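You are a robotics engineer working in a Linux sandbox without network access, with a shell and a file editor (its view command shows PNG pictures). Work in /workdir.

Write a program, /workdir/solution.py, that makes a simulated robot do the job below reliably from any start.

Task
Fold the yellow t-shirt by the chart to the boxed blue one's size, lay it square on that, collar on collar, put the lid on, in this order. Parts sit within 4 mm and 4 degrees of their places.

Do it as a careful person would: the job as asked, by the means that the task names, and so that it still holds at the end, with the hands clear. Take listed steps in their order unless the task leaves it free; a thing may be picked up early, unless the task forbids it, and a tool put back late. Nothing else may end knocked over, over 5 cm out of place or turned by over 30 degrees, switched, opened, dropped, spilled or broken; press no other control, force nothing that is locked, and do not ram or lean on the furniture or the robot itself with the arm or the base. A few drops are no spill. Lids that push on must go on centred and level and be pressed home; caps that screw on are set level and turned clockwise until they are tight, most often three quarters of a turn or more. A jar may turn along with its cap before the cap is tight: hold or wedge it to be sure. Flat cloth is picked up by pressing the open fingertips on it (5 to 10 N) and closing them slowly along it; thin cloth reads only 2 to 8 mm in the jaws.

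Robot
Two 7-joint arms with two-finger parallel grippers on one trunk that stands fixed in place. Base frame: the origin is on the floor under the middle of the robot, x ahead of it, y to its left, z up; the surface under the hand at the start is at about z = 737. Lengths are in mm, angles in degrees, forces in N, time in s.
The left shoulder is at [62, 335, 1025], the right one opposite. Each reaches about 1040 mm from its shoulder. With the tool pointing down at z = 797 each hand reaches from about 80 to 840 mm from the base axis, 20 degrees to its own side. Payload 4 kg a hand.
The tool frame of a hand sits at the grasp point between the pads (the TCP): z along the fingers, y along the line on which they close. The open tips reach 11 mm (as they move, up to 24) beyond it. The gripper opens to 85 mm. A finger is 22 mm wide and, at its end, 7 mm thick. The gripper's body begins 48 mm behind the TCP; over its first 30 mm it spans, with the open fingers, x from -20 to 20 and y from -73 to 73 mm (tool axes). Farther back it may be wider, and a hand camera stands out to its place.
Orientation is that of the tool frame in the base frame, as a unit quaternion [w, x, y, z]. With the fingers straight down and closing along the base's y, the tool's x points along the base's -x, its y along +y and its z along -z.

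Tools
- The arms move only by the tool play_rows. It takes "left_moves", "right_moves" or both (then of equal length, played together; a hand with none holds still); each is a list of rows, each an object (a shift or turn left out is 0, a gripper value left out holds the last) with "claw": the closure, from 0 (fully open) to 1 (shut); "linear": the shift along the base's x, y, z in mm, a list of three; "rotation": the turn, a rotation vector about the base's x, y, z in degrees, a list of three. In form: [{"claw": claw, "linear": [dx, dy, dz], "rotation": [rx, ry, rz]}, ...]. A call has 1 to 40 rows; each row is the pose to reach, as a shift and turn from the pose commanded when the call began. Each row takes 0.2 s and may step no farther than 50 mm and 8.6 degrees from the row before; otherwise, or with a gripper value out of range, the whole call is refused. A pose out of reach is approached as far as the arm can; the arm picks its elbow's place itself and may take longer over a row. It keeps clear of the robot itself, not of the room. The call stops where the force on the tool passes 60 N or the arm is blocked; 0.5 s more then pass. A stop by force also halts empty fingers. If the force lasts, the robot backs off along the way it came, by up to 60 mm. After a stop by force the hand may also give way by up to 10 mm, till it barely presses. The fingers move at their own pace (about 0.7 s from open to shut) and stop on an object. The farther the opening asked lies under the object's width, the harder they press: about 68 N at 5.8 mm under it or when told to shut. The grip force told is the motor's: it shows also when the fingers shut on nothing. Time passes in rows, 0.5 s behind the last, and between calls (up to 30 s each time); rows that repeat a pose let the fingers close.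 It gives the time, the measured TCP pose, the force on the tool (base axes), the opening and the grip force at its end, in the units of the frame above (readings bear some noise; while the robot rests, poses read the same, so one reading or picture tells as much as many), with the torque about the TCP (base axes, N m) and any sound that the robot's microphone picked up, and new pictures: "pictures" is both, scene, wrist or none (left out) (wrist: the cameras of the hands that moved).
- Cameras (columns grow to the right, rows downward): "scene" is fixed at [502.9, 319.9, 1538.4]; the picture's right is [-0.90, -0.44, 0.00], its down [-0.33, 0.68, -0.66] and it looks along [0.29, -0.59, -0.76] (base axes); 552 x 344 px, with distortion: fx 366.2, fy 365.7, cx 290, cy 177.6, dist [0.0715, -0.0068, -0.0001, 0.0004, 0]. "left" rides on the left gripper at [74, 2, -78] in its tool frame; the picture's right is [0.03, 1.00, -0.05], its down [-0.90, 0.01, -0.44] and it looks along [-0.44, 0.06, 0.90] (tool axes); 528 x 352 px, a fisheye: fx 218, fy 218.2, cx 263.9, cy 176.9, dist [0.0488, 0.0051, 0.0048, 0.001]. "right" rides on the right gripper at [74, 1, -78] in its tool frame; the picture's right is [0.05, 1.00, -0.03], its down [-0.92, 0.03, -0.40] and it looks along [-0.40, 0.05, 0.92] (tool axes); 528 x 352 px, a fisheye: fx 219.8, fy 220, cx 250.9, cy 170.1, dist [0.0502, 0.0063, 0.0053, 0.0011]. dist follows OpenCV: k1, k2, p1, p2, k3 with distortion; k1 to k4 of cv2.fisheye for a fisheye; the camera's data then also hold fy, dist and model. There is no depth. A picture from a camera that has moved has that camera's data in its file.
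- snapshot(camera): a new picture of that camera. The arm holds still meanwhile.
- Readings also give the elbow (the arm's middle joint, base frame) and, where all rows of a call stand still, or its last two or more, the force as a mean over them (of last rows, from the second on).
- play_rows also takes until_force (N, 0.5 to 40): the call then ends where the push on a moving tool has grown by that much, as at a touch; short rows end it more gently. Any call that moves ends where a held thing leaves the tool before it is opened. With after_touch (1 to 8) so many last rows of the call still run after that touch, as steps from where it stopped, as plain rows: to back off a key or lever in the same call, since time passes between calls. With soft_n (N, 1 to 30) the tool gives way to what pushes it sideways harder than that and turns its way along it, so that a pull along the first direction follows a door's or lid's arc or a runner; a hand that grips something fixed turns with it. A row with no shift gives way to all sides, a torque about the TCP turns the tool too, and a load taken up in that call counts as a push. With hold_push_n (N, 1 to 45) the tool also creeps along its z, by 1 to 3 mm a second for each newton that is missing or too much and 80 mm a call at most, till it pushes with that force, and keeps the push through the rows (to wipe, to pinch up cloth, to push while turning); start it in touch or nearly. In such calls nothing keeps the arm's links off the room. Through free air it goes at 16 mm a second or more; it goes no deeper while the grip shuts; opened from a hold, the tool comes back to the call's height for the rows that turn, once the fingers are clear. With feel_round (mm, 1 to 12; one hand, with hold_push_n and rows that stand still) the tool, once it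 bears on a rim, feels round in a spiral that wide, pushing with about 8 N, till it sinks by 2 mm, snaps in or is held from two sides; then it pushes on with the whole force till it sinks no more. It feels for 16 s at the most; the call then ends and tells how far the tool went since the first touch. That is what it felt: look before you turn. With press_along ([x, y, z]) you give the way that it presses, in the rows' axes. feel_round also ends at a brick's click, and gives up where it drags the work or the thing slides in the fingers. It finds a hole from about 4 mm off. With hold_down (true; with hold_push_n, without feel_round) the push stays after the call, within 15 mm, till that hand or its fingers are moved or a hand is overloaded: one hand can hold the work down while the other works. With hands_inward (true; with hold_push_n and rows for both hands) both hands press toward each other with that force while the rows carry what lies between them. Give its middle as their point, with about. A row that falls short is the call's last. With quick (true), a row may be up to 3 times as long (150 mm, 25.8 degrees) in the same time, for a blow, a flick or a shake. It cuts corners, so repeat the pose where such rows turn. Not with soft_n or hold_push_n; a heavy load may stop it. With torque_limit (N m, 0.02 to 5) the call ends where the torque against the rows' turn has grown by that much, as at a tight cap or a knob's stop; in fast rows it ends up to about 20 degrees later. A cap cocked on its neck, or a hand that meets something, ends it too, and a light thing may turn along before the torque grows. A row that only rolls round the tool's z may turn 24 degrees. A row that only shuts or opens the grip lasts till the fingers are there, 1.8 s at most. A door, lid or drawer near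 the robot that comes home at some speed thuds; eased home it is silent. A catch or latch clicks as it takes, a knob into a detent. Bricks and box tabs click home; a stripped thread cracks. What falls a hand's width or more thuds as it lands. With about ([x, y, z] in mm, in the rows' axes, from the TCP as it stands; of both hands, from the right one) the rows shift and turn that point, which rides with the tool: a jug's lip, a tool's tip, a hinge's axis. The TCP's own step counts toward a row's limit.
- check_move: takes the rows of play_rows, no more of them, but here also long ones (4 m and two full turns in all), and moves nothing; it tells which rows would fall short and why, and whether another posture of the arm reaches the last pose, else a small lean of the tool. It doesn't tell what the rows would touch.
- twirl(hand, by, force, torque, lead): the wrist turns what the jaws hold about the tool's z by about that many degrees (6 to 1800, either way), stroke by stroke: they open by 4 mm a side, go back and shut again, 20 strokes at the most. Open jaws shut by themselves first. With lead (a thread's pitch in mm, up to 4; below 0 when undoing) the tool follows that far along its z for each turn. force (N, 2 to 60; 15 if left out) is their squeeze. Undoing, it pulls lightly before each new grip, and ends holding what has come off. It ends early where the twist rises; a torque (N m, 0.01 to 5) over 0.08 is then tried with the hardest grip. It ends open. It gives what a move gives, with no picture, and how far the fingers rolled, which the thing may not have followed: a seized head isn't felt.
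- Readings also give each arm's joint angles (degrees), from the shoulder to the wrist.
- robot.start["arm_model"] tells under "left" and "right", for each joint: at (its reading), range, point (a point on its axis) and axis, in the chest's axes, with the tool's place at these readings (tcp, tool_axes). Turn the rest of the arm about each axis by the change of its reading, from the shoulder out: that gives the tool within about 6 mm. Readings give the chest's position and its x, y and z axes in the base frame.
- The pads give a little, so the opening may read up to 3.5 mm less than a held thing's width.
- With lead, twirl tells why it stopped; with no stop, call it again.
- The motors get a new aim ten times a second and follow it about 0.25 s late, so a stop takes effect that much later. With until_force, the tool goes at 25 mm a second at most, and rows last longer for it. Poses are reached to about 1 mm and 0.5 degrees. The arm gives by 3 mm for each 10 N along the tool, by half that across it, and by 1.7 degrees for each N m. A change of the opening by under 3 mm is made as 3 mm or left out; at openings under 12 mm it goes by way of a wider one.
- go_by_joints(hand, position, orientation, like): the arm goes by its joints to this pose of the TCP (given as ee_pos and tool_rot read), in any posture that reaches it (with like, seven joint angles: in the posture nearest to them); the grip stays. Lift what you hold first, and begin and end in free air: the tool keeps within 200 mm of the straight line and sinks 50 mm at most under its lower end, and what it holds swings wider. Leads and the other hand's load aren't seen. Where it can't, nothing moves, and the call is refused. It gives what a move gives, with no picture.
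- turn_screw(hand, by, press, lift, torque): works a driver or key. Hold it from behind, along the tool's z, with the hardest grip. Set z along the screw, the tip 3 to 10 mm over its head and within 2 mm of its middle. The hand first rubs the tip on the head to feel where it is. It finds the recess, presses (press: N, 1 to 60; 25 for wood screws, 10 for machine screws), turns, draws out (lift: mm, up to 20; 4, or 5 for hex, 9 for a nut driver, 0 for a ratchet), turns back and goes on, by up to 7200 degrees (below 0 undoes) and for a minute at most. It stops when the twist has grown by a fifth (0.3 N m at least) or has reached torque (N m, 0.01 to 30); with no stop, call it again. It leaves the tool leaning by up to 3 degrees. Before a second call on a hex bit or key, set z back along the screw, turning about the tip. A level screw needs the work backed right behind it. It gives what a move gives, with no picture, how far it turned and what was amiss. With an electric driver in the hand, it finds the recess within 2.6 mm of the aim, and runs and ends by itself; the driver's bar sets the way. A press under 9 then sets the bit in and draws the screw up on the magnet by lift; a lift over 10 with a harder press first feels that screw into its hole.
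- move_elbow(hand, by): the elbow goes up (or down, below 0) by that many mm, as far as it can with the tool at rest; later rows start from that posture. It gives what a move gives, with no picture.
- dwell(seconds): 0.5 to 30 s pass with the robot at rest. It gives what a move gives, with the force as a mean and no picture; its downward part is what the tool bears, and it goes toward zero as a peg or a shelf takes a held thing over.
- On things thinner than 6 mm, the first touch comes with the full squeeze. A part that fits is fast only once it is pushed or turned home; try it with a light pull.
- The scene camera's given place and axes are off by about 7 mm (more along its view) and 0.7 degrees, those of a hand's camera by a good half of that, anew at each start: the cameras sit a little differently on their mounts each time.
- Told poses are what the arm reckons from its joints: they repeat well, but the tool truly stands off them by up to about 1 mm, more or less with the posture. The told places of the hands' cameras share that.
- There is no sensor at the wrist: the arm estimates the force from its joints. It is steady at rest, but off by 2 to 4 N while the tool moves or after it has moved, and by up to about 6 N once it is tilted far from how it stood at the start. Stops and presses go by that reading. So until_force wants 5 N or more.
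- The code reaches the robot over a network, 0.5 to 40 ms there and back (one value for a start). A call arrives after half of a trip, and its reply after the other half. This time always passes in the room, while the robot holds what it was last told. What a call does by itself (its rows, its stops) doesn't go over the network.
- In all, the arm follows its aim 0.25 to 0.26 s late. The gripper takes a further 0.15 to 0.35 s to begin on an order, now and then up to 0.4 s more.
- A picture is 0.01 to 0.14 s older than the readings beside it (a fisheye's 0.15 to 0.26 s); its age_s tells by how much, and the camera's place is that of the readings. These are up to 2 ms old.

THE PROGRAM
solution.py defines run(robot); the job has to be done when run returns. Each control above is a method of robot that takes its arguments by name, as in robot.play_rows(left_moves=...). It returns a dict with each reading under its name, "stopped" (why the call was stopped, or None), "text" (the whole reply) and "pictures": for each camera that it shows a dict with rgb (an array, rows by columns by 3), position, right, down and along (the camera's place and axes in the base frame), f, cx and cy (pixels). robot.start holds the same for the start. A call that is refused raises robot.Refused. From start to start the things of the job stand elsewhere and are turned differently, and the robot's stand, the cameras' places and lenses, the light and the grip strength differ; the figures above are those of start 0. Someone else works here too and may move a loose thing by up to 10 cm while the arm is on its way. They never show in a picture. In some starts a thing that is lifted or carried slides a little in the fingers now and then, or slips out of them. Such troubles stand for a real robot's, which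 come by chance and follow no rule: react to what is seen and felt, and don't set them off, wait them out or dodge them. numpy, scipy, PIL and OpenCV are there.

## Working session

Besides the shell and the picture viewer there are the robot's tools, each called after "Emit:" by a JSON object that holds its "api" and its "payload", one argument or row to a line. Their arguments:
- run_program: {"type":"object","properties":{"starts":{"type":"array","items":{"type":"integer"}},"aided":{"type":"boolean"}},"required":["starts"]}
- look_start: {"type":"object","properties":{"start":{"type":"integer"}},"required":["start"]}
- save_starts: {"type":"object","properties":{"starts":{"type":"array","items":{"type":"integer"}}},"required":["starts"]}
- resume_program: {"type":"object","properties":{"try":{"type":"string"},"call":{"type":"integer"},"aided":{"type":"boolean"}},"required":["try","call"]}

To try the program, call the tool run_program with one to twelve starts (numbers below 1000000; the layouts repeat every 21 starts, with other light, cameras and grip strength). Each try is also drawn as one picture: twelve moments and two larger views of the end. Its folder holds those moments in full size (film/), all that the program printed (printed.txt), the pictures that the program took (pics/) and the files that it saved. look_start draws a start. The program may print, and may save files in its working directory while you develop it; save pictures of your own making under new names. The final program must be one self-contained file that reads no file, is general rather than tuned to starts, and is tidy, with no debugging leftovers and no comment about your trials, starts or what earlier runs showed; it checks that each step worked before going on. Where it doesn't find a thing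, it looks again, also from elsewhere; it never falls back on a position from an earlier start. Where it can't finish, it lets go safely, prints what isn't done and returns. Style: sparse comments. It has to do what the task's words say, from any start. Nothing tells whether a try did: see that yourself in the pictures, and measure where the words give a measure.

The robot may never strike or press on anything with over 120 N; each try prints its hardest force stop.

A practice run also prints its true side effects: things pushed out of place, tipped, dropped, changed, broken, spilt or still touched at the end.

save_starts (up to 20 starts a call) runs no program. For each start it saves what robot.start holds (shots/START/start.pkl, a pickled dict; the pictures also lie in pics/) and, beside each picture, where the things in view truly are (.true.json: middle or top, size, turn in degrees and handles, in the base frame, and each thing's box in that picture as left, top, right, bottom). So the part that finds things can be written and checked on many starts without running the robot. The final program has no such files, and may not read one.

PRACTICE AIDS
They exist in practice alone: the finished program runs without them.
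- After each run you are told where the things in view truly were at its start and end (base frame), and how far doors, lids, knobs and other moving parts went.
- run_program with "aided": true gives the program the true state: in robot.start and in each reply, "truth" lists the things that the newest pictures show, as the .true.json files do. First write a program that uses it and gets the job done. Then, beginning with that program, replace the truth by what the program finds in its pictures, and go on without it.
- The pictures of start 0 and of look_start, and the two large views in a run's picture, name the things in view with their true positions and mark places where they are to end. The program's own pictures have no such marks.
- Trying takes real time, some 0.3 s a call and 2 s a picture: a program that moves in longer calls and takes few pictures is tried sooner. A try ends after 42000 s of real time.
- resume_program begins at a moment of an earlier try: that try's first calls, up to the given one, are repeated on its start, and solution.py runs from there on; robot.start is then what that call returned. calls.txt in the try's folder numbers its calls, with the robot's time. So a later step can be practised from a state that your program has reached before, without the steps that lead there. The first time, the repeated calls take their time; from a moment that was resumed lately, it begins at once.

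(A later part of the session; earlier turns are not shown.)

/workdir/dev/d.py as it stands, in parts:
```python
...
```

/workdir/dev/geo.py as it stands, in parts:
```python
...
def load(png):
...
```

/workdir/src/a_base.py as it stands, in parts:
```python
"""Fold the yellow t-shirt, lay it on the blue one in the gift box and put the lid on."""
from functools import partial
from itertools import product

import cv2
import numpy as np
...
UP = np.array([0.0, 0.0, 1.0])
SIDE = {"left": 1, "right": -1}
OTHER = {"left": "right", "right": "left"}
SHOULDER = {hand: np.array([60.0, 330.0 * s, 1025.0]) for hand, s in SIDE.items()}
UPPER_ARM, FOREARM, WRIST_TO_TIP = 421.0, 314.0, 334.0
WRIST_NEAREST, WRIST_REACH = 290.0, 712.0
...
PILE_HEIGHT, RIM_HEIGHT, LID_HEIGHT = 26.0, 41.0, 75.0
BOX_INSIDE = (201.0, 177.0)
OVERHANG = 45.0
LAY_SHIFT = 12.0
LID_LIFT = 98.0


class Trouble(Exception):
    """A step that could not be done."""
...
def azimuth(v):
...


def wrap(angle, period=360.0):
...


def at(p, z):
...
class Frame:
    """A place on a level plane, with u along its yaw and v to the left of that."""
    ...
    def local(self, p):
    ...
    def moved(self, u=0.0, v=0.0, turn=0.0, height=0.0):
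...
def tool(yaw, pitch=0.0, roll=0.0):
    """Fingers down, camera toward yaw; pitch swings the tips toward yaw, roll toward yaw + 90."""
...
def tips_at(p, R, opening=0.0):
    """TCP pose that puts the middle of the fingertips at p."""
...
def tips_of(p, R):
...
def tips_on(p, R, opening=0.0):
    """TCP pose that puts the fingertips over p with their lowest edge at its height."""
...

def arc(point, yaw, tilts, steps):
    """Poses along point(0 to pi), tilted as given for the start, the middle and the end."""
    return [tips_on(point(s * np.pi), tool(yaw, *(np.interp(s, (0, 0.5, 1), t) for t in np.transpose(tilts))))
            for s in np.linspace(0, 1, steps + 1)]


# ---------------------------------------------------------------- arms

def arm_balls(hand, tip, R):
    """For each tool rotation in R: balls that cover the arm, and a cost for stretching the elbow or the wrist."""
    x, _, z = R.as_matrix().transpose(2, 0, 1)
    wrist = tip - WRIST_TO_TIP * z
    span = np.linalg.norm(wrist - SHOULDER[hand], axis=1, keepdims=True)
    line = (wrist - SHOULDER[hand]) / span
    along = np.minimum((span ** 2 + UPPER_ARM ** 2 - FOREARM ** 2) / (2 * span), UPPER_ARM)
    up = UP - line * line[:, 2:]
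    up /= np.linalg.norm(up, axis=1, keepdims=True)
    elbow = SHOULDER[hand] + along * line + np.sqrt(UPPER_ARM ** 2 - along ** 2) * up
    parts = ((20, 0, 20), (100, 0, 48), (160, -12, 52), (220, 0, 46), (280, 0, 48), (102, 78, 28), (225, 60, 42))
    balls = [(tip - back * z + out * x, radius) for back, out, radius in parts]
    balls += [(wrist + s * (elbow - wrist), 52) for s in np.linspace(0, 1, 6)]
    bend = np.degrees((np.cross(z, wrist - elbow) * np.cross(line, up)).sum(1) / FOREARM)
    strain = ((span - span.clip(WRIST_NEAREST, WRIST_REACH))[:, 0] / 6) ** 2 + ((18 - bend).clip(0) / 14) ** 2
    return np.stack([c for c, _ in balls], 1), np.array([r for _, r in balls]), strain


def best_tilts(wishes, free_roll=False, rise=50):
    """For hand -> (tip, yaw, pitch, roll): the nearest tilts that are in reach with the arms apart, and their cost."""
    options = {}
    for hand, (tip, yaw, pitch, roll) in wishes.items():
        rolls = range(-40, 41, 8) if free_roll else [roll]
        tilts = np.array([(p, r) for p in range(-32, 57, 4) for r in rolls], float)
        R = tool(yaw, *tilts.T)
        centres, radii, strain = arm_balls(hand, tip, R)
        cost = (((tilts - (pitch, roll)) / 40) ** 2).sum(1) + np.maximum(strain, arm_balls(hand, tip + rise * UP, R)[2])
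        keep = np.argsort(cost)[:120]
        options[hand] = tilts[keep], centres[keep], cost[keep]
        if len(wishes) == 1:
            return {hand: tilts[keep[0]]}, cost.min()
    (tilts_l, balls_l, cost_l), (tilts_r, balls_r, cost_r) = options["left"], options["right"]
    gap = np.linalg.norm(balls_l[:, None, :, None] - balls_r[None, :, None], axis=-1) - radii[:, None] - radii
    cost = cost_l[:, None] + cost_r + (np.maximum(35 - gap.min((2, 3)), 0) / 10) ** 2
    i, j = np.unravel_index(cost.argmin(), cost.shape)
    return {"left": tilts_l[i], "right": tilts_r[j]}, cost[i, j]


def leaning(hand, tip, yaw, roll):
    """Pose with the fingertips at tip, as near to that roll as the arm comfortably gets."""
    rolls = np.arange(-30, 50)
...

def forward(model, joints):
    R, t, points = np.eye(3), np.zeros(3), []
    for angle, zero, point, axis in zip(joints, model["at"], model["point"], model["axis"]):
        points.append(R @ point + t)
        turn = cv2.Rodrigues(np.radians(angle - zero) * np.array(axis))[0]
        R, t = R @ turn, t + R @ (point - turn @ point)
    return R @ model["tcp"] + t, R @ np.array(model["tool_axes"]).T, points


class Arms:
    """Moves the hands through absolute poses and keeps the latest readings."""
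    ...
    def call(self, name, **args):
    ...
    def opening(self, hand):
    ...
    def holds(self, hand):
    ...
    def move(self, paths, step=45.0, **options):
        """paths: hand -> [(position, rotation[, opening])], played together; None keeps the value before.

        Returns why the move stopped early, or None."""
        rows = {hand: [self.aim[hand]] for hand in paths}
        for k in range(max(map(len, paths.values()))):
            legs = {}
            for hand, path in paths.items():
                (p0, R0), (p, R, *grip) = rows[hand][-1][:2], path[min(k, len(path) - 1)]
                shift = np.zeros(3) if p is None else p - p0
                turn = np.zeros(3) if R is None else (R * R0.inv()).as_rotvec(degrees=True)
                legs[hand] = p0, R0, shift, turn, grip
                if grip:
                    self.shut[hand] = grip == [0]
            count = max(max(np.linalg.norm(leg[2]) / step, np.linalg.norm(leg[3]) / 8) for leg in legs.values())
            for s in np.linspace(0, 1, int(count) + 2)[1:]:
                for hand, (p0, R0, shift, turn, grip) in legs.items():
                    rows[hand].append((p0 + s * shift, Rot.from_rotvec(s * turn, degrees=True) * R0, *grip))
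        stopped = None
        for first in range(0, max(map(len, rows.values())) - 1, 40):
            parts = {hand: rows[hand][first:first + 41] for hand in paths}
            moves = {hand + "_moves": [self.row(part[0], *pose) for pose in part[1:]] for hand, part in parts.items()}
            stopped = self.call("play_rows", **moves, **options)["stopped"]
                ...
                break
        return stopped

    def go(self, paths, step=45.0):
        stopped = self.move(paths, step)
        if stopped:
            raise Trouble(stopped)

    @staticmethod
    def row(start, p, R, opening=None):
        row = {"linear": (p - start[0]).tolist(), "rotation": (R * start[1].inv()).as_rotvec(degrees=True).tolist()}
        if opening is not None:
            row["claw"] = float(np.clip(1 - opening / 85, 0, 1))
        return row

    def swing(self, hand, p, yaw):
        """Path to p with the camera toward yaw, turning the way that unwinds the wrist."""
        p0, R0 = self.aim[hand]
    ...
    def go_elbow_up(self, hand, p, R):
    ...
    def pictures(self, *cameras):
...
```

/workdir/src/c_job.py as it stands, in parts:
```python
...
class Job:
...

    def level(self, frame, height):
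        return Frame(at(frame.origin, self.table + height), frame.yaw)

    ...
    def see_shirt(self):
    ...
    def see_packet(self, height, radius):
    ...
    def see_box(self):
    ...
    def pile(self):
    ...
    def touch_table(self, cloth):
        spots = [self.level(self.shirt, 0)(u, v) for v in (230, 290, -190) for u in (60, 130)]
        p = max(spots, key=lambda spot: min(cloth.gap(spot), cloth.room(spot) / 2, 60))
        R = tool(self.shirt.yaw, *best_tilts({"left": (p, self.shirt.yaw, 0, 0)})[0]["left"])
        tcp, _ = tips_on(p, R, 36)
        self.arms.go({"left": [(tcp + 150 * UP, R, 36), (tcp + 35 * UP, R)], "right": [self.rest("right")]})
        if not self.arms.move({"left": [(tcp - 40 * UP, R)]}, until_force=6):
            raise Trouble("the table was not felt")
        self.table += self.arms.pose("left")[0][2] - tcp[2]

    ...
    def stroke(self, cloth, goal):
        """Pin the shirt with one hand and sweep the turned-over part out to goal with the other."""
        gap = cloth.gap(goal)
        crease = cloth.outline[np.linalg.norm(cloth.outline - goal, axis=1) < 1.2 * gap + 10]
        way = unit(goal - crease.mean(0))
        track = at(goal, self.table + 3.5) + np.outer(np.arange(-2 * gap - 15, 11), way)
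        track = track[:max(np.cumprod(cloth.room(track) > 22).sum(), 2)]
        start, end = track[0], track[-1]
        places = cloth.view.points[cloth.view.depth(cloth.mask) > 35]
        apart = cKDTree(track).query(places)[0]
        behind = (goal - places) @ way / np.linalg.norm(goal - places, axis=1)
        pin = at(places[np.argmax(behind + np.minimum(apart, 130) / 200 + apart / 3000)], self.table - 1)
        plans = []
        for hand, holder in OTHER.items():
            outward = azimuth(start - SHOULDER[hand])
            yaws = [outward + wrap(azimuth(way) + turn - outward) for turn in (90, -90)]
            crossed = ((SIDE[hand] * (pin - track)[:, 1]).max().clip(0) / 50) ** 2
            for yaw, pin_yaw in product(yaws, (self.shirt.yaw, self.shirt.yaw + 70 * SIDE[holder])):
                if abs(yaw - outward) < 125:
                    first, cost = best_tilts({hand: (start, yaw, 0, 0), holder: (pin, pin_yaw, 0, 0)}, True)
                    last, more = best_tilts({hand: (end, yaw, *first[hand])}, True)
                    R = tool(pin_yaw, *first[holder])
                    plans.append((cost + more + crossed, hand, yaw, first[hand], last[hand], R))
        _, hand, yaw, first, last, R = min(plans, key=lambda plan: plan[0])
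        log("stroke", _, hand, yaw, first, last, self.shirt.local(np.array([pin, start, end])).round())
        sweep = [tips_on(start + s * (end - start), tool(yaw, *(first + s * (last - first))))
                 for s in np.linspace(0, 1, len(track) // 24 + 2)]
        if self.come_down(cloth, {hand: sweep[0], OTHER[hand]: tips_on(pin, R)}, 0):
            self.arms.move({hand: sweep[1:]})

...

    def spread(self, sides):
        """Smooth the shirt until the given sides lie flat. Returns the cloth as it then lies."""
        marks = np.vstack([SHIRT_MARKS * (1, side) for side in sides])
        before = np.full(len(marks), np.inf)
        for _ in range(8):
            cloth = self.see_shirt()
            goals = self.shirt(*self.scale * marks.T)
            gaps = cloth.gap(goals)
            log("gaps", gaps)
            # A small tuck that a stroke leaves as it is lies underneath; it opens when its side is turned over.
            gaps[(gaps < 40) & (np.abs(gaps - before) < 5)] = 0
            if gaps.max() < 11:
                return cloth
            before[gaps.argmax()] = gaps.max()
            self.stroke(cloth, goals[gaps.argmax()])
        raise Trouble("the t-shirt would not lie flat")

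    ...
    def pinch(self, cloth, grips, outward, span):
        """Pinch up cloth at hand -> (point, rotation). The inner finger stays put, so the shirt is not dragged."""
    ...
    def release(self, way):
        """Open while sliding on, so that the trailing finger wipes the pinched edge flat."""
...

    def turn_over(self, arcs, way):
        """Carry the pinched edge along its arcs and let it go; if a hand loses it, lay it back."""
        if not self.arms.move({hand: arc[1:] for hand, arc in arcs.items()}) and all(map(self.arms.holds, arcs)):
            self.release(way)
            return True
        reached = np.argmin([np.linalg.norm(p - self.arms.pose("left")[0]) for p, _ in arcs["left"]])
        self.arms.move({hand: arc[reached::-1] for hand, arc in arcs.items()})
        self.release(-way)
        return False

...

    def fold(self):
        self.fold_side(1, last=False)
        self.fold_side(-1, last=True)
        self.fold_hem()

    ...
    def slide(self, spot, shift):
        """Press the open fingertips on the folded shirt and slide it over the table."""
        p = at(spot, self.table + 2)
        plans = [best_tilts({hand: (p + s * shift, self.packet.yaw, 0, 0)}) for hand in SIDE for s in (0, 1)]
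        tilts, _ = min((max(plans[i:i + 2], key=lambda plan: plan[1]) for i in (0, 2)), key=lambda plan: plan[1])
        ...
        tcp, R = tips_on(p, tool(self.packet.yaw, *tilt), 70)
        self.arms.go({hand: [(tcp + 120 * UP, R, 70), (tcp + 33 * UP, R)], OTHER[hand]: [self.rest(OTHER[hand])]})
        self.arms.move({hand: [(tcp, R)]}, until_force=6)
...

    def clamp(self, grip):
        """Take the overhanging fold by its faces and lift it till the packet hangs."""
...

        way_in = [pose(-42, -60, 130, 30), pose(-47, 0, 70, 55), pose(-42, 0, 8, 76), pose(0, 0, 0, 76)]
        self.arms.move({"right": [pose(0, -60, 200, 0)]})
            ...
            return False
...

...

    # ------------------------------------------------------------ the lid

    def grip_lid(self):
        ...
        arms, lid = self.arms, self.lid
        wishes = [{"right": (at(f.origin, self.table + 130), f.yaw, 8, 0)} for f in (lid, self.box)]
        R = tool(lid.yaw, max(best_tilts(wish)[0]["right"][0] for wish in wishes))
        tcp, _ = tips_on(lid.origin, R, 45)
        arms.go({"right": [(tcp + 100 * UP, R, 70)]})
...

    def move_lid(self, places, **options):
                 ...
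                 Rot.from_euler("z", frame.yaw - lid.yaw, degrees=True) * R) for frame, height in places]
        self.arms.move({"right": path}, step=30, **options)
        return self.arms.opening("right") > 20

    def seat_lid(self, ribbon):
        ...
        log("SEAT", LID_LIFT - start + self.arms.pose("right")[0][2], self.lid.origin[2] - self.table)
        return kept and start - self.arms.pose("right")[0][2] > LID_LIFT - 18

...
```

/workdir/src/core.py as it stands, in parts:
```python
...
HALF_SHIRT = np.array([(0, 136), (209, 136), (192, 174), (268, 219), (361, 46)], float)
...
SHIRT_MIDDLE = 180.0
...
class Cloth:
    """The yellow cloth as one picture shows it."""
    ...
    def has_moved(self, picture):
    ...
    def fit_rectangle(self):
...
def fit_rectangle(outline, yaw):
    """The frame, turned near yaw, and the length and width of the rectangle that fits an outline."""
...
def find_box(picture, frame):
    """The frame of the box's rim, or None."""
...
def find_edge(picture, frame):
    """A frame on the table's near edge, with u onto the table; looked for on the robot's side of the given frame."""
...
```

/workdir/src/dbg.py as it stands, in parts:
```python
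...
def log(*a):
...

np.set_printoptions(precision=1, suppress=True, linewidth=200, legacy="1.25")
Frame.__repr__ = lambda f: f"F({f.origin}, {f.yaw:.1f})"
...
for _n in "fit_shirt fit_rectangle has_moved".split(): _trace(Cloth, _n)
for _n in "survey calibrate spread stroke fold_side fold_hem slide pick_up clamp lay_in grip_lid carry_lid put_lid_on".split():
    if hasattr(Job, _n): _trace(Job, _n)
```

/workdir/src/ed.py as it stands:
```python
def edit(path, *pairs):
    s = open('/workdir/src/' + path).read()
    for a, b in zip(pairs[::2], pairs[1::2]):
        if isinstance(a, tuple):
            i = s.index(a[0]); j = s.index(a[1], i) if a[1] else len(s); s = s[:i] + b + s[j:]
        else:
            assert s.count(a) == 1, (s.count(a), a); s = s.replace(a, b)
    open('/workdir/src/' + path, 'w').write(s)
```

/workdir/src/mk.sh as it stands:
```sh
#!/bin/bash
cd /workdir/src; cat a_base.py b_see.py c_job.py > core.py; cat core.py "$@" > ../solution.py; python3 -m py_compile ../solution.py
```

View /workdir/tmp/a.png

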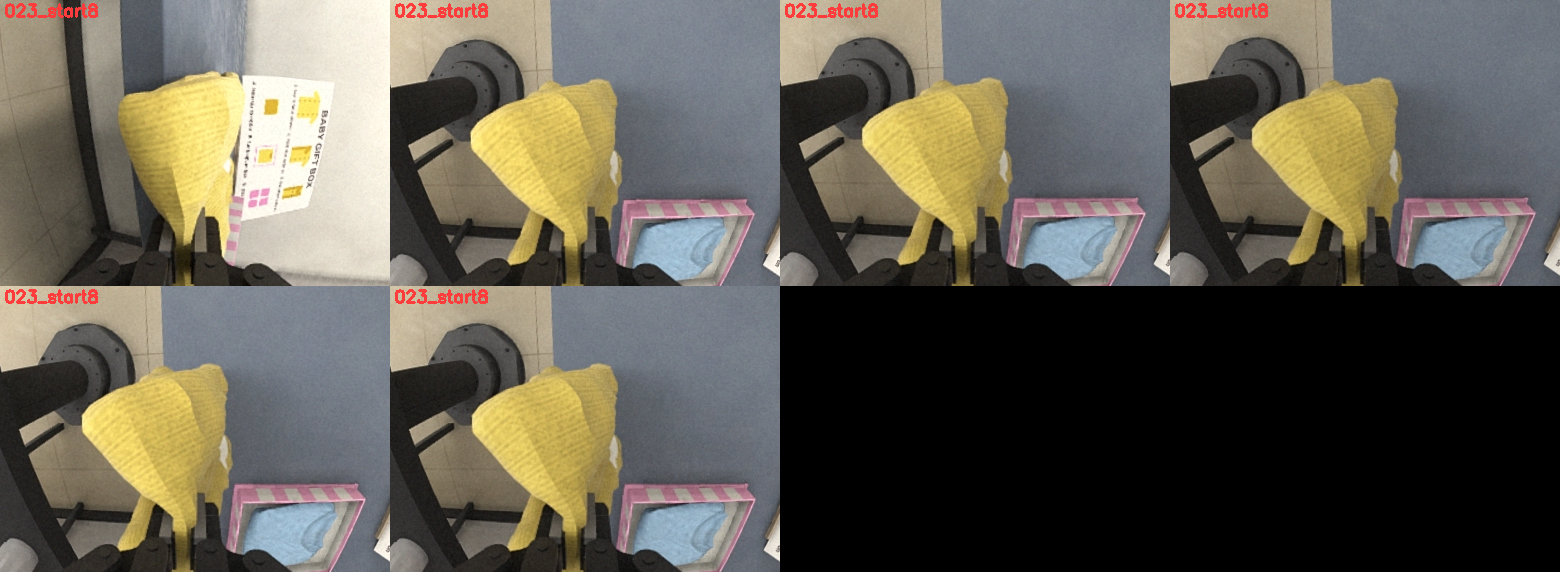

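```bash
cd /workdir/src && mkdir -p old && cp a_base.py old/a019.py && cp c_job.py old/c019.py && mv c_job_018.py old/ && python3 - <<'EOF'
from ed import edit
edit('a_base.py',
'''from functools import partial
from itertools import product
''','''from itertools import product
from typing import NamedTuple
''',
'OVERHANG = 45.0\nLAY_SHIFT = 12.0','OVERHANG = 54.0\nLAY_SHIFT = 4.0',
('def arc(point','# ---------------------------------------------------------------- arms'),
'''def fold_path(grip, way, radius, pull, lift, landing):
    """Points that draw grip back by pull, carry it over a crease that lies radius along way, and slide on."""
    angle = np.linspace(0, np.pi, 11)
    along = np.r_[np.linspace(0, -pull, PULL_STEPS, endpoint=False), radius * (1 - np.cos(angle)) - pull]
    height = np.r_[0, [lift] * (PULL_STEPS - 1), np.linspace(lift, landing, 11) + 0.73 * radius * np.sin(angle)]
    points = grip + np.outer(along, way) + np.outer(height, UP)
    return np.vstack([points, points[-1] + 35 * way])


''',
'LID_LIFT = 98.0\n','LID_LIFT = 98.0\nPULL_STEPS = 5\n',
('def arm_balls(','def forward('),
'''def arm_balls(hand, tip, R):
    """For each fingertip pose: balls that cover the arm, and how far the elbow and the wrist are strained."""
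    x, _, z = R.as_matrix().transpose(2, 0, 1)
    wrist = tip - WRIST_TO_TIP * z
    span = np.linalg.norm(wrist - SHOULDER[hand], axis=1, keepdims=True)
    line = (wrist - SHOULDER[hand]) / span
    along = np.minimum((span ** 2 + UPPER_ARM ** 2 - FOREARM ** 2) / (2 * span), UPPER_ARM - 1)
    up = UP - line * line[:, 2:]
    up /= np.linalg.norm(up, axis=1, keepdims=True)
    elbow = SHOULDER[hand] + along * line + np.sqrt(UPPER_ARM ** 2 - along ** 2) * up
    parts = ((20, 0, 20), (100, 0, 48), (160, -12, 52), (220, 0, 46), (280, 0, 48), (102, 78, 28), (225, 60, 42))
    balls = [(tip - back * z + out * x, radius) for back, out, radius in parts]
    balls += [(wrist + s * (elbow - wrist), 52) for s in np.linspace(0, 1, 6)]
    bend = np.degrees((np.cross(z, wrist - elbow) * np.cross(line, up)).sum(1) / FOREARM)
    strain = np.hypot((span - span.clip(WRIST_NEAREST, WRIST_REACH))[:, 0] / 6, (18 - bend).clip(0) / 14)
    return np.stack([c for c, _ in balls], 1), np.array([r for _, r in balls]), strain


def easy_pitch(hand, points, yaw, wish=0):
    """The pitch near wish with which the fingertips reach the points and 50 mm over them, and its cost."""
    pitches = np.arange(-20, 50)
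    R = tool(yaw, pitches)
    strain = np.max([arm_balls(hand, p + rise * UP, R)[2] for p in points for rise in (0, 50)], 0)
    cost = np.hypot(strain, (pitches - wish) / 40)
    return pitches[cost.argmin()], cost.min()


def leaning(hand, tip, yaw, roll):
    """Pose with the fingertips at tip, as near to that roll as the arm comfortably gets."""
    rolls = np.arange(-30, 50)
    cost = np.hypot(arm_balls(hand, tip, tool(yaw, 0, rolls))[2], (rolls - roll) / 10)
    return tips_at(tip, tool(yaw, 0, rolls[cost.argmin()]))


def way_in(hand):
    """Offsets by which a hand comes down on its work, from its own side."""
    return np.array([(-30, 70 * SIDE[hand], 120), (0, 0, 60)], float)


class Track(NamedTuple):
    """Fingertip points, with the wished (pitch, roll) at evenly spread nodes and how many degrees each may give."""
    points: np.ndarray
    yaw: float
    tilts: list
    give: list

    def rotations(self, x):
        nodes = np.array(self.tilts) + np.array(self.give) * x.reshape(-1, 2)
        places = np.linspace(0, len(nodes) - 1, len(self.points))
        return tool(self.yaw, *(np.interp(places, range(len(nodes)), tilt) for tilt in nodes.T))


def plan_tracks(tracks, margin):
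    """The cost and the poses of hand -> Track, tilted so as to stay in reach with the arms that far apart."""
    sizes = [2 * len(tracks[hand].tilts) for hand in SIDE]

    def rotations(x):
        return {hand: tracks[hand].rotations(part) for hand, part in zip(SIDE, np.split(x, sizes[:1]))}

    def error(x):
        arms = []
        for hand, R in rotations(x).items():
            points = tracks[hand].points
            tips = np.vstack([points[0] + way_in(hand), points, points[-1] + 50 * UP])
            arms.append(arm_balls(hand, tips, R[np.r_[0, 0, :len(points), -1]]))
        (left, radii, strain_left), (right, _, strain_right) = arms
        gaps = np.linalg.norm(left[:, :, None] - right[:, None], axis=-1) - radii[:, None] - radii
        changes = [np.diff(part.reshape(-1, 2), axis=0).ravel() for part in np.split(x, sizes[:1])]
        return np.concatenate([x, *changes, strain_left, strain_right, (margin - gaps.min((1, 2))).clip(0) / 15])

    fits = [least_squares(error, np.tile([pitch, 0], sum(sizes) // 2), ftol=1e-3, max_nfev=30) for pitch in (0.1, 0.7)]
    best = min(fits, key=lambda fit: fit.cost)
    return best.cost, {hand: list(map(tips_on, tracks[hand].points, R)) for hand, R in rotations(best.x).items()}


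''',
'np.linalg.norm(leg[3]) / 8) for leg','np.linalg.norm(leg[3]) / turn_step) for leg',
'''        rows = {hand: [self.aim[hand]] for hand in paths}
''','''        rows, turn_step = {hand: [self.aim[hand]] for hand in paths}, min(step / 4, 8)
''',
'''    @staticmethod
    def row(''','''    def can_follow(self, paths):
        moves = {hand + "_moves": [self.row(self.aim[hand], *pose) for pose in path] for hand, path in paths.items()}
        return "fall short" not in self.robot.check_move(**moves)["text"]

    @staticmethod
    def row(''')
edit('c_job.py',
'''*best_tilts({"left": (p, self.shirt.yaw, 0, 0)})[0]["left"])''','''easy_pitch("left", [p], self.shirt.yaw)[0])''',
'''    def level(self, frame''','''    def choose(self, options):
        """hand -> poses for the easiest of the options, each hand -> Track, that both arms can follow."""
        plans = []
        for margin in (50, 70, 35):
            plans.append(sorted((plan_tracks(tracks, margin) for tracks in options), key=lambda plan: plan[0]))
            for cost, poses in plans[-1][:2]:
                whole = {hand: [(path[0][0] + offset, path[0][1]) for offset in way_in(hand)] + path
                         for hand, path in poses.items()}
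                log("plan", margin, cost, {h: [tilt_of(path[i][1]) for i in (0, len(path) // 3, 2 * len(path) // 3, -1)] for h, path in poses.items()})
                if cost < plans[-1][0][0] + 10 and self.arms.can_follow(whole):
                    return poses
        return plans[0][0][1]

    def come_down(self, cloth, poses, opening):
        """Set the hands on the cloth, unless it no longer lies as it was seen."""
        stopped = self.arms.move({hand: [(p + offset, R, opening) for offset in way_in(hand)]
                                  for hand, (p, R) in poses.items()})
        if stopped or any(cloth.has_moved(picture) for picture in self.arms.pictures(*poses)):
            return False
        self.arms.move({hand: [pose] for hand, pose in poses.items()}, until_force=25)
        return all(self.arms.pose(hand)[0][2] < p[2] + 12 for hand, (p, _) in poses.items())

    def level(self, frame''',
('        plans = []\n        for hand, holder in OTHER','    def spread('),
'''        sweep, options = np.linspace(start, end, len(track) // 24 + 2), []
        for (hand, holder), turn, pin_turn in product(OTHER.items(), (90, -90), (0, 70)):
            outward = azimuth(start - SHOULDER[hand])
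            yaw, pin_yaw = outward + wrap(azimuth(way) + turn - outward), self.shirt.yaw + pin_turn * SIDE[holder]
            if abs(yaw - outward) < 125:
                options.append({hand: Track(sweep, yaw, [(0, 0)] * 2, [(40, 30)] * 2),
                                holder: Track(np.tile(pin, (len(sweep), 1)), pin_yaw, [(0, 0)], [(40, 40)])})
        poses = self.choose(options)
        if self.come_down(cloth, {hand: path[0] for hand, path in poses.items()}, 0):
            self.arms.move({hand: path[1:] for hand, path in poses.items()})

''',
('    def turn_over(','    def fold(self'),
'''    def turn_over(self, cloth, options, way, span):
        """Pinch an edge, carry it along a fold path and let it go; if a hand loses it, lay it back."""
        poses = self.choose(options)
        if not self.pinch(cloth, {hand: (tips_of(*path[0]), path[0][1]) for hand, path in poses.items()}, -way, span):
            return False
        arcs = {hand: path[PULL_STEPS:-1] for hand, path in poses.items()}
        stopped = self.arms.move({hand: path[1:-1] for hand, path in poses.items()}, step=48)
        if not stopped and all(map(self.arms.holds, SIDE)):
            self.release(way)
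            return True
        reached = np.argmin(sum(np.linalg.norm([p - self.arms.pose(hand)[0] for p, _ in arc], axis=1)
                                for hand, arc in arcs.items()))
        self.arms.move({hand: arc[reached::-1] for hand, arc in arcs.items()})
        self.release(-way)
        return False

    def fold_side(self, side, last):
        half = self.pile_size[1] / 2
        tilts, give = [(0, 0), (0, 0), (0, 16 * side), (0, 34 * side)], [(40, 0), (40, 15), (40, 30), (40, 30)]
        for tries in range(5):
            cloth = self.spread([side] if last else [side, -side])
            shirt, way = self.level(self.shirt, 0), -side * self.shirt.v
            tuck = cloth.gap(shirt(0, side * self.scale * HALF_SHIRT[0, 1]))
            sleeve, hem = self.scale * np.array([(266, 181), (max(36, 24 + tuck), 109)]) - (0, 2 * tries)
            # The first fold also draws the shirt away from the box, to make room for the second.
            room = cloth.room(shirt(sleeve[0], -side * sleeve[1]))
            pull = 0 if last or room > 80 else 92 - room
            far, near = (Track(fold_path(shirt(u, side * v), way, v - half - 3, pull, 5, 10 + u / 33), shirt.yaw, tilts, give)
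                         for u, v in (sleeve, hem))
            if not self.turn_over(cloth, [{hand: far, other: near} for hand, other in OTHER.items()], way, 46):
                continue
            self.shirt = self.shirt.moved(v=side * pull)
            if last:
                self.packet = self.shirt.moved(SHIRT_MIDDLE)
                reach = self.see_packet(7, 200)[1][1] / 2
            else:
                outline = self.see_shirt().outline
                reach = np.percentile(side * self.shirt.local(outline)[:, 1], 90)
            log("reach", reach, half)
            if abs(reach - half) < 18:
                return
        raise Trouble("a side would not fold in neatly")

    def fold_hem(self):
        for _ in range(6):
            cloth, (length, width) = self.see_packet(7, 200)
            hem, crease = self.level(self.packet.moved(-length / 2), 0), length / 2
            if self.edge.local(hem.origin)[0] < 0:
                missing = self.scale * HALF_SHIRT[-1, 0] + 25 - self.edge.local(hem(length))[0]
                self.slide(hem(length - 50), missing * hem.u)
                continue
            # Drawing the strip nearer first keeps its collar in reach.
            most = max(self.edge.local(hem(crease))[0] - 15, 95)
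            options = [{hand: Track(fold_path(hem(28, side * (width / 2 - 26)), hem.u, crease - 28, most - less, 18, 20),
                                    hem.yaw + 90 * side, [(-12, 0), (-16, 0), (-16, 0), (-16, 34 * side)],
                                    [(40, 0), (40, 40), (40, 40), (40, 30)]) for hand, side in SIDE.items()}
                       for less in (75, 40, 0)]
            if self.turn_over(cloth, options, hem.u, 40):
                hands = np.mean([tips_of(*pose) for pose in self.arms.aim.values()], 0)
                self.packet = Frame(hands, hem.yaw).moved(-crease / 2)
                return
        raise Trouble("the hem would not fold up")

''',
('        plans = [best_tilts({hand: (p + s * shift','        self.arms.go({hand: [(tcp + 120'),
'''        pitches = {hand: easy_pitch(hand, [p, p + shift], self.packet.yaw) for hand in SIDE}
        hand = min(SIDE, key=lambda hand: pitches[hand][1])
        tcp, R = tips_on(p, tool(self.packet.yaw, pitches[hand][0]), 70)
''',
('        way_in = [pose(-42','    # ------------------------------------------------------------ the lid'),
'''        approach = [pose(-52, -60, 130, 30), pose(-57, 0, 70, 55), pose(-52, 0, 4, 76), pose(0, 0, 0, 76)]
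        self.arms.move({"right": [pose(0, -60, 200, 0)]})
        self.arms.go_elbow_up("right", *approach[0])
        if not self.arms.move({"right": approach[1:]}):
            self.arms.move({"right": [(*pose(0, 0, 3 * k, 76), 85 - 85 * k / 4) for k in (1, 2, 3, 4, 4)]})
        if not self.arms.holds("right"):
            self.arms.move({"right": [(*step, 85) for step in approach[-2::-1]]})
            return False
        # Fingers that stay flatter than the packet keep its sides from curling under.
        self.arms.move({"right": [pose(5, 0, 60, 76), pose(25, 0, 125, 65), pose(48, -30, 175, 40), pose(48, -60, 205, 0)]},
                       step=24)
        return self.arms.holds("right")

    def pick_up(self):
        """Slide the packet's fold out over the table's edge and take it. Returns its length below the grip and in all."""
        for _ in range(8):
            cloth, size = self.see_packet(14, 140)
            if np.abs(size - self.pile_size).max() > 35:
                raise Trouble("the folded t-shirt is not the blue one's size")
            self.edge = find_edge(cloth.picture, self.edge.moved(80, self.edge.local(self.packet.origin)[1])) or self.edge
            fold = self.level(self.packet.moved(-size[0] / 2), 0)
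            overhang = -self.edge.local(fold.origin)[0]
            log("overhang", overhang)
            if not OVERHANG - 6 < overhang < OVERHANG + 10:
                aside = np.clip(min(fold.origin[1], cloth.room(cloth.outline).min() - 70), 0, 120)
                self.slide(fold(115), (overhang - OVERHANG - 2) * self.edge.u - aside * self.edge.v)
            elif self.clamp(fold.moved(overhang - 6)):
                return size[0] - overhang + 6, size[0]
        raise Trouble("the folded t-shirt could not be taken up")

    def lay_in(self):
        """Draw the hanging packet in over the box's rim at the collar end and lay it back, so that it ends face up."""
        def pose(u, height, roll):
            return leaning("right", self.pile(u, 0, height), self.pile.yaw - 90, roll)

        self.see_box()
        free, length = self.pick_up()
        halfway = (self.arms.aim["right"][0] + pose(150, free + 62, 0)[0]) / 2
        path = [(halfway, tool((self.packet.yaw + self.pile.yaw) / 2))]
        for _ in range(3):
            self.arms.go({"right": path + [pose(150, free + 62, 0)]}, step=20)
            box = find_box(self.arms.pictures("right")[0], self.box)
            if not box or not box.near(self.box, 130, 45) or box.near(self.box, 15, 4):
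                break
            self.box, path = box, []
        if not self.arms.holds("right"):
            raise Trouble("the folded t-shirt slipped out of the hand")
        end = length / 2 + LAY_SHIFT - free
        self.arms.move({"right": [pose(150, free + 22, 0), pose(90, free + 10, 10), pose(end + 68, 0.85 * free, 20),
                                  pose(end + 45, 0.65 * free, 30), pose(end + 18, 45, 40), pose(end, 26, 40)]}, step=20)
        p, R = self.arms.aim["right"]
        self.arms.move({"right": [(p - R.apply([0, 0, back]), R, 34) for back in (0, 0, 30, 80)]}, step=15)
        self.square_up()

    def square_up(self):
        """Nudge the packet until it lies square on the blue shirt."""
        for nudges in range(4):
            cloth = Cloth(self.see_box(), self.level(self.pile, PILE_HEIGHT + 20), 250)
            if cloth.area < 10000:
                raise Trouble("the yellow t-shirt is not in the box")
            packet, size = cloth.fit_rectangle()
            log("RESULT", self.pile.local(packet.origin), packet.yaw - self.pile.yaw, size, self.pile_size)
            start, goal = (self.level(frame, PILE_HEIGHT + 14) for frame in (packet, self.pile.moved(LAY_SHIFT)))
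            if start.near(goal, 5, 3) or not start.near(goal, 70) or nudges == 3:
                break
            pitch, _ = easy_pitch("right", [start.origin, goal.origin], self.box.yaw)
            (p, R), (q, S) = (tips_on(f.origin, tool(self.box.yaw + f.yaw - goal.yaw, pitch), 70) for f in (start, goal))
            self.arms.move({"right": [(p + 70 * UP, R, 70)]})
            self.arms.move({"right": [(p, R), (q, S), (q + 50 * UP, S)]}, step=15)
        if (np.abs(self.pile.local(packet.origin)) + np.abs(size - self.pile_size) / 2).max() > 25:
            raise Trouble("the yellow t-shirt does not lie square on the blue one")

''',
('        wishes = [{"right"','        tcp, _ = tips_on(lid.origin'),
'''        R = tool(lid.yaw, easy_pitch("right", [at(f.origin, self.table + 130) for f in (lid, self.box)], lid.yaw, 8)[0])
''',
'''        self.arms.move({"right": path}, step=30, **options)
        return self.arms.opening("right") > 20
''','''        bow = self.arms.opening("right")
        self.arms.move({"right": path}, step=30, **options)
        self.arms.call("dwell", seconds=0.5)
        return self.arms.opening("right") > max(bow / 2, 5)
''',
'> LID_LIFT - 18','> LID_LIFT - 26')
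edit('dbg.py','np.set_printoptions','''def tilt_of(R):
    y, r, p = (R * Rot.from_euler("x", 180, degrees=True)).as_euler("ZXY", degrees=True); return round(-p), round(r)
_can = Arms.can_follow
def _cf(self, paths):
    ok = _can(self, paths); _N[0] += 1; log(f"#{_N[0]} can", ok); return ok
Arms.can_follow = _cf
np.set_printoptions''','lay_in grip_lid','lay_in square_up grip_lid')
EOF
./mk.sh dbg.py; cat ../runs/023_start8/calls.txt | head -8
cat > ../dev/t_plan.py <<'EOF'
from d import *
import time
def tilt_of(R):
    y, r, p = (R * Rot.from_euler("x", 180, degrees=True)).as_euler("ZXY", degrees=True); return round(-p), round(r)
def gap(poses):
    b=[arm_balls(h,np.array([tips_of(*p) for p in poses[h]]),Rot.concatenate([p[1] for p in poses[h]])) for h in SIDE]
    g=np.linalg.norm(b[0][0][:,:,None]-b[1][0][:,None],axis=-1)-b[0][1][:,None]-b[0][1]
    return round(g.min()), round(max(b[0][2].max(),b[1][2].max()),1)
for s in range(21):
    T=[t for f in glob.glob(f'/workdir/shots/{s}/pics/*.true.json') for t in (lambda j: j if isinstance(j,list) else j.get('things',[]))(json.load(open(f))) if t['name'].startswith('yellow')][0]
    c=np.array(T['centre']); n=np.array(T['neck']); yaw=azimuth(n-c); shirt=Frame(at(n,n[2]-2),yaw).moved(-345)
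    for side in (1,-1,0):
        t=time.time()
        if side:
            tilts, give = [(0, 0), (0, 0), (0, 16 * side), (0, 34 * side)], [(40, 0), (40, 15), (40, 30), (40, 30)]
            far,near=(Track(fold_path(shirt(u,side*v),-side*shirt.v,v-79,20*(side>0),5,10+u/33),yaw,tilts,give) for u,v in ((266,181),(36,109)))
            opts=[{h:far,o:near} for h,o in OTHER.items()]
        else:
            hem=shirt
            opts=[{hand: Track(fold_path(hem(28, sd * 50), hem.u, 170 - 28, 190 - less, 18, 20), hem.yaw + 90 * sd, [(-12, 0), (-16, 0), (-16, 0), (-16, 34 * sd)], [(40, 0), (40, 40), (40, 40), (40, 30)]) for hand, sd in SIDE.items()} for less in (75, 40, 0)]
        P=[plan_tracks(o,50) for o in opts]; i=int(np.argmin([p[0] for p in P])); poses=P[i][1]
        print(s,round(yaw),side,i,[round(float(p[0]),1) for p in P],gap(poses),{h:[tilt_of(path[k][1]) for k in (0,5,10,15)] for h,path in poses.items()},round(time.time()-t,1))
EOF
python3 ../dev/t_plan.py | sed 's/np.float64//g'
```

```text
1 5.4 s play_rows
2 8.1 s play_rows
3 9.1 s dwell
4 9.1 s snapshot
5 12.9 s play_rows
6 15.4 s play_rows
7 17.1 s play_rows
8 20.6 s play_rows
0 -1 1 0 [2.3, 182.1] (45, (0.4)) {'left': [(17, 0), (14, -4), (14, -2), (19, -1)], 'right': [(26, 0), (17, 1), (13, 15), (15, 22)]} 0.5
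0 -1 -1 1 [24.3, 3.6] (44, (0.2)) {'left': [(16, 0), (7, -2), (2, -24), (0, -51)], 'right': [(13, 0), (10, 5), (17, 9), (23, 17)]} 0.4
0 -1 0 2 [2.8, 2.0, 1.2] (50, (0.0)) {'left': [(-14, 0), (-16, 1), (-19, -8), (-25, 7)], 'right': [(-14, 0), (-15, 0), (-21, 9), (-31, -8)]} 0.6
1 -12 1 0 [22.0, 60.9] (0, (0.6)) {'left': [(20, 0), (17, -11), (18, -12), (20, -18)], 'right': [(10, 0), (6, 10), (21, 7), (19, 15)]} 0.5
1 -12 -1 1 [49.4, 1.8] (47, (0.2)) {'left': [(5, 0), (3, -1), (4, -17), (7, -38)], 'right': [(1, 0), (3, 3), (9, 2), (17, 5)]} 0.4
1 -12 0 2 [2.6, 1.8, 1.2] (50, (0.1)) {'left': [(-15, 0), (-17, -2), (-19, -13), (-24, -1)], 'right': [(-13, 0), (-13, -3), (-18, 3), (-25, -19)]} 0.7
2 -15 1 0 [3.4, 543.8] (46, (0.6)) {'left': [(26, 0), (21, -3), (18, -1), (18, -4)], 'right': [(35, 0), (32, 2), (24, 14), (23, 22)]} 0.6
2 -15 -1 1 [8.1, 3.1] (46, (0.1)) {'left': [(1, 0), (2, -1), (6, -19), (11, -41)], 'right': [(4, 0), (6, 5), (13, 10), (22, 17)]} 0.4
2 -15 0 2 [2.3, 1.6, 1.0] (50, (0.0)) {'left': [(-14, 0), (-17, -4), (-16, -13), (-15, 1)], 'right': [(-14, 0), (-16, 1), (-21, 4), (-30, -19)]} 0.6
3 -32 1 1 [16.2, 0.7] (49, (0.1)) {'left': [(24, 0), (16, -1), (9, 13), (8, 29)], 'right': [(17, 0), (16, 4), (7, 18), (4, 33)]} 0.5
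3 -32 -1 1 [131.5, 0.3] (50, (0.0)) {'left': [(6, 0), (5, 0), (4, -15), (6, -33)], 'right': [(1, 0), (2, 1), (6, -10), (14, -20)]} 0.6
3 -32 0 2 [3.7, 3.0, 2.3] (50, (0.1)) {'left': [(-19, 0), (-20, -8), (-18, -23), (-18, -17)], 'right': [(-10, 0), (-6, -7), (-11, -4), (-14, -29)]} 0.7
4 5 1 0 [0.8, 367.8] (48, (0.2)) {'left': [(7, 0), (5, -1), (6, 7), (11, 15)], 'right': [(21, 0), (18, 3), (9, 18), (4, 36)]} 0.6
4 5 -1 0 [2.3, 5.0] (46, (0.7)) {'left': [(24, 0), (17, -7), (8, -20), (4, -34)], 'right': [(32, 0), (23, 3), (15, -9), (18, -22)]} 0.4
4 5 0 2 [2.4, 1.7, 1.0] (50, (0.1)) {'left': [(-13, 0), (-15, 5), (-17, -2), (-20, 18)], 'right': [(-14, 0), (-17, 3), (-23, 11), (-35, -5)]} 0.5
5 -7 1 0 [2.1, 203.1] (45, (0.4)) {'left': [(17, 0), (16, -3), (12, 0), (15, 1)], 'right': [(29, 0), (22, 1), (14, 17), (8, 28)]} 0.4
5 -7 -1 1 [13.3, 2.9] (45, (0.2)) {'left': [(2, 0), (2, -1), (3, -21), (4, -46)], 'right': [(6, 0), (7, 5), (13, 8), (20, 15)]} 0.4
5 -7 0 2 [2.2, 1.5, 0.9] (50, (0.0)) {'left': [(-15, 0), (-16, 2), (-18, -8), (-22, 7)], 'right': [(-13, 0), (-14, -1), (-20, 5), (-30, -15)]} 0.7
6 -2 1 0 [1.6, 179.2] (46, (0.3)) {'left': [(14, 0), (13, -3), (10, 1), (16, 4)], 'right': [(26, 0), (17, 2), (11, 17), (8, 30)]} 0.5
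6 -2 -1 1 [10.9, 3.5] (44, (0.2)) {'left': [(11, 0), (5, -2), (2, -23), (1, -50)], 'right': [(11, 0), (9, 5), (16, 10), (22, 17)]} 0.4
6 -2 0 2 [2.4, 1.6, 0.9] (50, (0.0)) {'left': [(-14, 0), (-16, 2), (-18, -7), (-23, 10)], 'right': [(-14, 0), (-16, 0), (-21, 8), (-32, -11)]} 0.7
7 -39 1 1 [33.4, 0.5] (49, (0.1)) {'left': [(20, 0), (15, -1), (9, 13), (11, 29)], 'right': [(15, 0), (14, 3), (7, 17), (3, 32)]} 0.4
7 -39 -1 1 [161.8, 0.3] (52, (0.0)) {'left': [(10, 0), (9, 0), (5, -15), (6, -33)], 'right': [(1, 0), (2, 1), (5, -10), (13, -21)]} 0.5
7 -39 0 2 [4.7, 3.9, 3.1] (49, (0.1)) {'left': [(-19, 0), (-20, -11), (-17, -27), (-14, -24)], 'right': [(-9, 0), (-6, -7), (-11, -3), (-14, -29)]} 0.6
8 -6 1 0 [2.0, 171.0] (45, (0.4)) {'left': [(15, 0), (14, -4), (11, -1), (15, 0)], 'right': [(28, 0), (19, 2), (12, 16), (8, 27)]} 0.4
8 -6 -1 1 [14.4, 2.7] (45, (0.2)) {'left': [(4, 0), (2, -1), (2, -21), (3, -45)], 'right': [(5, 0), (6, 4), (12, 7), (19, 13)]} 0.4
8 -6 0 2 [2.1, 1.4, 0.8] (50, (0.1)) {'left': [(-15, 0), (-16, 2), (-18, -8), (-22, 8)], 'right': [(-13, 0), (-14, -1), (-19, 5), (-29, -16)]} 0.7
9 -12 1 0 [3.7, 113.8] (46, (0.5)) {'left': [(20, 0), (19, -6), (17, -7), (19, -10)], 'right': [(35, 0), (23, 4), (15, 16), (16, 20)]} 0.4
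9 -12 -1 1 [25.6, 2.1] (46, (0.1)) {'left': [(1, 0), (2, -1), (4, -18), (7, -40)], 'right': [(2, 0), (4, 4), (10, 4), (18, 8)]} 0.4
9 -12 0 2 [2.4, 1.6, 1.0] (50, (0.0)) {'left': [(-15, 0), (-17, -2), (-18, -12), (-22, 1)], 'right': [(-13, 0), (-14, -1), (-18, 3), (-26, -19)]} 0.6
10 1 1 0 [1.1, 171.7] (48, (0.3)) {'left': [(13, 0), (9, -3), (8, 3), (14, 8)], 'right': [(21, 0), (13, 1), (9, 17), (6, 31)]} 0.5
10 1 -1 1 [8.5, 3.8] (43, (0.3)) {'left': [(14, 0), (5, -2), (0, -23), (-1, -50)], 'right': [(12, 0), (10, 5), (17, 11), (22, 18)]} 0.4
10 1 0 2 [2.3, 1.5, 0.9] (50, (0.1)) {'left': [(-14, 0), (-15, 5), (-18, -4), (-23, 14)], 'right': [(-14, 0), (-15, 0), (-21, 8), (-32, -9)]} 0.7
11 -35 1 1 [22.1, 1.4] (48, (0.5)) {'left': [(29, 0), (20, -1), (11, 13), (9, 29)], 'right': [(23, 0), (19, 6), (9, 19), (4, 34)]} 0.4
11 -35 -1 1 [139.5, 0.5] (50, (0.0)) {'left': [(8, 0), (7, 0), (5, -14), (8, -32)], 'right': [(1, 0), (3, 1), (6, -9), (16, -17)]} 0.5
11 -35 0 2 [4.3, 3.5, 2.8] (50, (0.1)) {'left': [(-18, 0), (-19, -11), (-17, -26), (-14, -22)], 'right': [(-11, 0), (-7, -6), (-12, -3), (-14, -29)]} 0.7
12 -1 1 0 [2.1, 320.2] (46, (0.4)) {'left': [(16, 0), (16, -4), (14, -1), (18, 3)], 'right': [(31, 0), (22, 2), (15, 18), (14, 28)]} 0.6
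12 -1 -1 1 [14.3, 4.5] (44, (0.2)) {'left': [(15, 0), (7, -2), (4, -26), (3, -53)], 'right': [(17, 0), (14, 6), (20, 14), (26, 23)]} 0.5
12 -1 0 2 [3.1, 2.2, 1.4] (50, (0.0)) {'left': [(-14, 0), (-16, 0), (-18, -10), (-23, 6)], 'right': [(-14, 0), (-17, 3), (-23, 11), (-35, -5)]} 0.7
13 -14 1 0 [6.4, 51.6] (44, (0.6)) {'left': [(25, 0), (23, -8), (24, -16), (26, -23)], 'right': [(40, 0), (29, 2), (23, 11), (26, 10)]} 0.4
13 -14 -1 1 [97.6, 1.7] (47, (0.2)) {'left': [(6, 0), (5, 0), (7, -14), (12, -32)], 'right': [(2, 0), (4, 3), (10, 1), (18, 4)]} 0.4
13 -14 0 2 [3.2, 2.4, 1.6] (50, (0.1)) {'left': [(-15, 0), (-17, -5), (-19, -17), (-23, -7)], 'right': [(-13, 0), (-13, -2), (-18, 3), (-26, -18)]} 0.7
14 -4 1 0 [1.8, 149.0] (46, (0.4)) {'left': [(17, 0), (13, -4), (11, -1), (15, 1)], 'right': [(25, 0), (16, 1), (11, 15), (8, 27)]} 0.5
14 -4 -1 1 [14.4, 2.8] (45, (0.2)) {'left': [(8, 0), (4, -2), (2, -21), (1, -47)], 'right': [(7, 0), (7, 4), (13, 7), (20, 13)]} 0.4
14 -4 0 2 [2.1, 1.4, 0.8] (50, (0.1)) {'left': [(-14, 0), (-16, 3), (-18, -7), (-23, 9)], 'right': [(-14, 0), (-14, -1), (-20, 6), (-30, -14)]} 0.6
15 -1 1 0 [1.0, 338.3] (47, (0.3)) {'left': [(10, 0), (9, -2), (7, 4), (11, 10)], 'right': [(24, 0), (17, 2), (9, 18), (4, 34)]} 0.5
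15 -1 -1 1 [4.0, 3.9] (44, (0.2)) {'left': [(7, 0), (3, -2), (1, -24), (2, -51)], 'right': [(12, 0), (10, 5), (17, 12), (24, 20)]} 0.5
15 -1 0 2 [2.1, 1.4, 0.8] (50, (0.1)) {'left': [(-14, 0), (-16, 4), (-18, -4), (-21, 14)], 'right': [(-14, 0), (-16, 1), (-22, 8), (-34, -11)]} 0.7
16 -6 1 0 [2.2, 129.1] (45, (0.4)) {'left': [(15, 0), (14, -4), (12, -2), (16, -2)], 'right': [(27, 0), (17, 2), (11, 15), (10, 24)]} 0.4
16 -6 -1 1 [19.2, 2.4] (45, (0.1)) {'left': [(6, 0), (3, -1), (2, -20), (2, -44)], 'right': [(4, 0), (5, 4), (11, 5), (18, 10)]} 0.4
16 -6 0 2 [2.1, 1.4, 0.8] (50, (0.1)) {'left': [(-15, 0), (-16, 2), (-19, -8), (-24, 8)], 'right': [(-13, 0), (-14, -2), (-19, 4), (-28, -16)]} 0.5
17 -16 1 0 [6.1, 79.1] (45, (0.6)) {'left': [(26, 0), (25, -6), (24, -14), (25, -21)], 'right': [(42, 0), (34, 1), (24, 12), (25, 13)]} 0.4
17 -16 -1 1 [55.5, 1.8] (47, (0.1)) {'left': [(2, 0), (3, -1), (6, -17), (11, -38)], 'right': [(2, 0), (4, 3), (10, 2), (18, 5)]} 0.4
17 -16 0 2 [3.1, 2.3, 1.5] (50, (0.0)) {'left': [(-15, 0), (-17, -5), (-18, -17), (-21, -7)], 'right': [(-13, 0), (-13, -2), (-18, 3), (-25, -19)]} 0.7
18 -14 1 0 [4.9, 71.7] (45, (0.6)) {'left': [(22, 0), (19, -7), (20, -12), (22, -16)], 'right': [(38, 0), (30, 2), (20, 14), (21, 15)]} 0.4
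18 -14 -1 1 [44.5, 1.8] (47, (0.1)) {'left': [(2, 0), (2, -1), (4, -17), (8, -37)], 'right': [(1, 0), (4, 3), (9, 2), (17, 5)]} 0.4
18 -14 0 2 [2.6, 1.9, 1.2] (50, (0.1)) {'left': [(-15, 0), (-17, -3), (-19, -15), (-22, -3)], 'right': [(-13, 0), (-13, -2), (-18, 3), (-25, -20)]} 0.8
19 -34 1 1 [20.0, 0.4] (49, (0.1)) {'left': [(19, 0), (15, -1), (9, 13), (9, 29)], 'right': [(14, 0), (13, 3), (6, 16), (3, 32)]} 0.5
19 -34 -1 1 [148.2, 0.3] (53, (0.0)) {'left': [(8, 0), (6, 0), (4, -15), (5, -33)], 'right': [(1, 0), (2, 1), (5, -10), (12, -21)]} 0.4
19 -34 0 2 [4.0, 3.3, 2.6] (49, (0.1)) {'left': [(-19, 0), (-21, -9), (-19, -24), (-18, -19)], 'right': [(-9, 0), (-5, -8), (-11, -4), (-13, -29)]} 0.6
20 -30 1 1 [14.5, 0.5] (49, (0.1)) {'left': [(22, 0), (17, -1), (10, 13), (10, 29)], 'right': [(15, 0), (14, 3), (7, 17), (3, 32)]} 0.5
20 -30 -1 1 [147.0, 0.3] (53, (0.0)) {'left': [(8, 0), (7, 0), (5, -15), (6, -34)], 'right': [(1, 0), (2, 1), (5, -10), (13, -20)]} 0.5
20 -30 0 2 [3.6, 2.9, 2.3] (50, (0.1)) {'left': [(-18, 0), (-20, -8), (-19, -22), (-20, -16)], 'right': [(-10, 0), (-7, -7), (-12, -4), (-14, -29)]} 0.7
```

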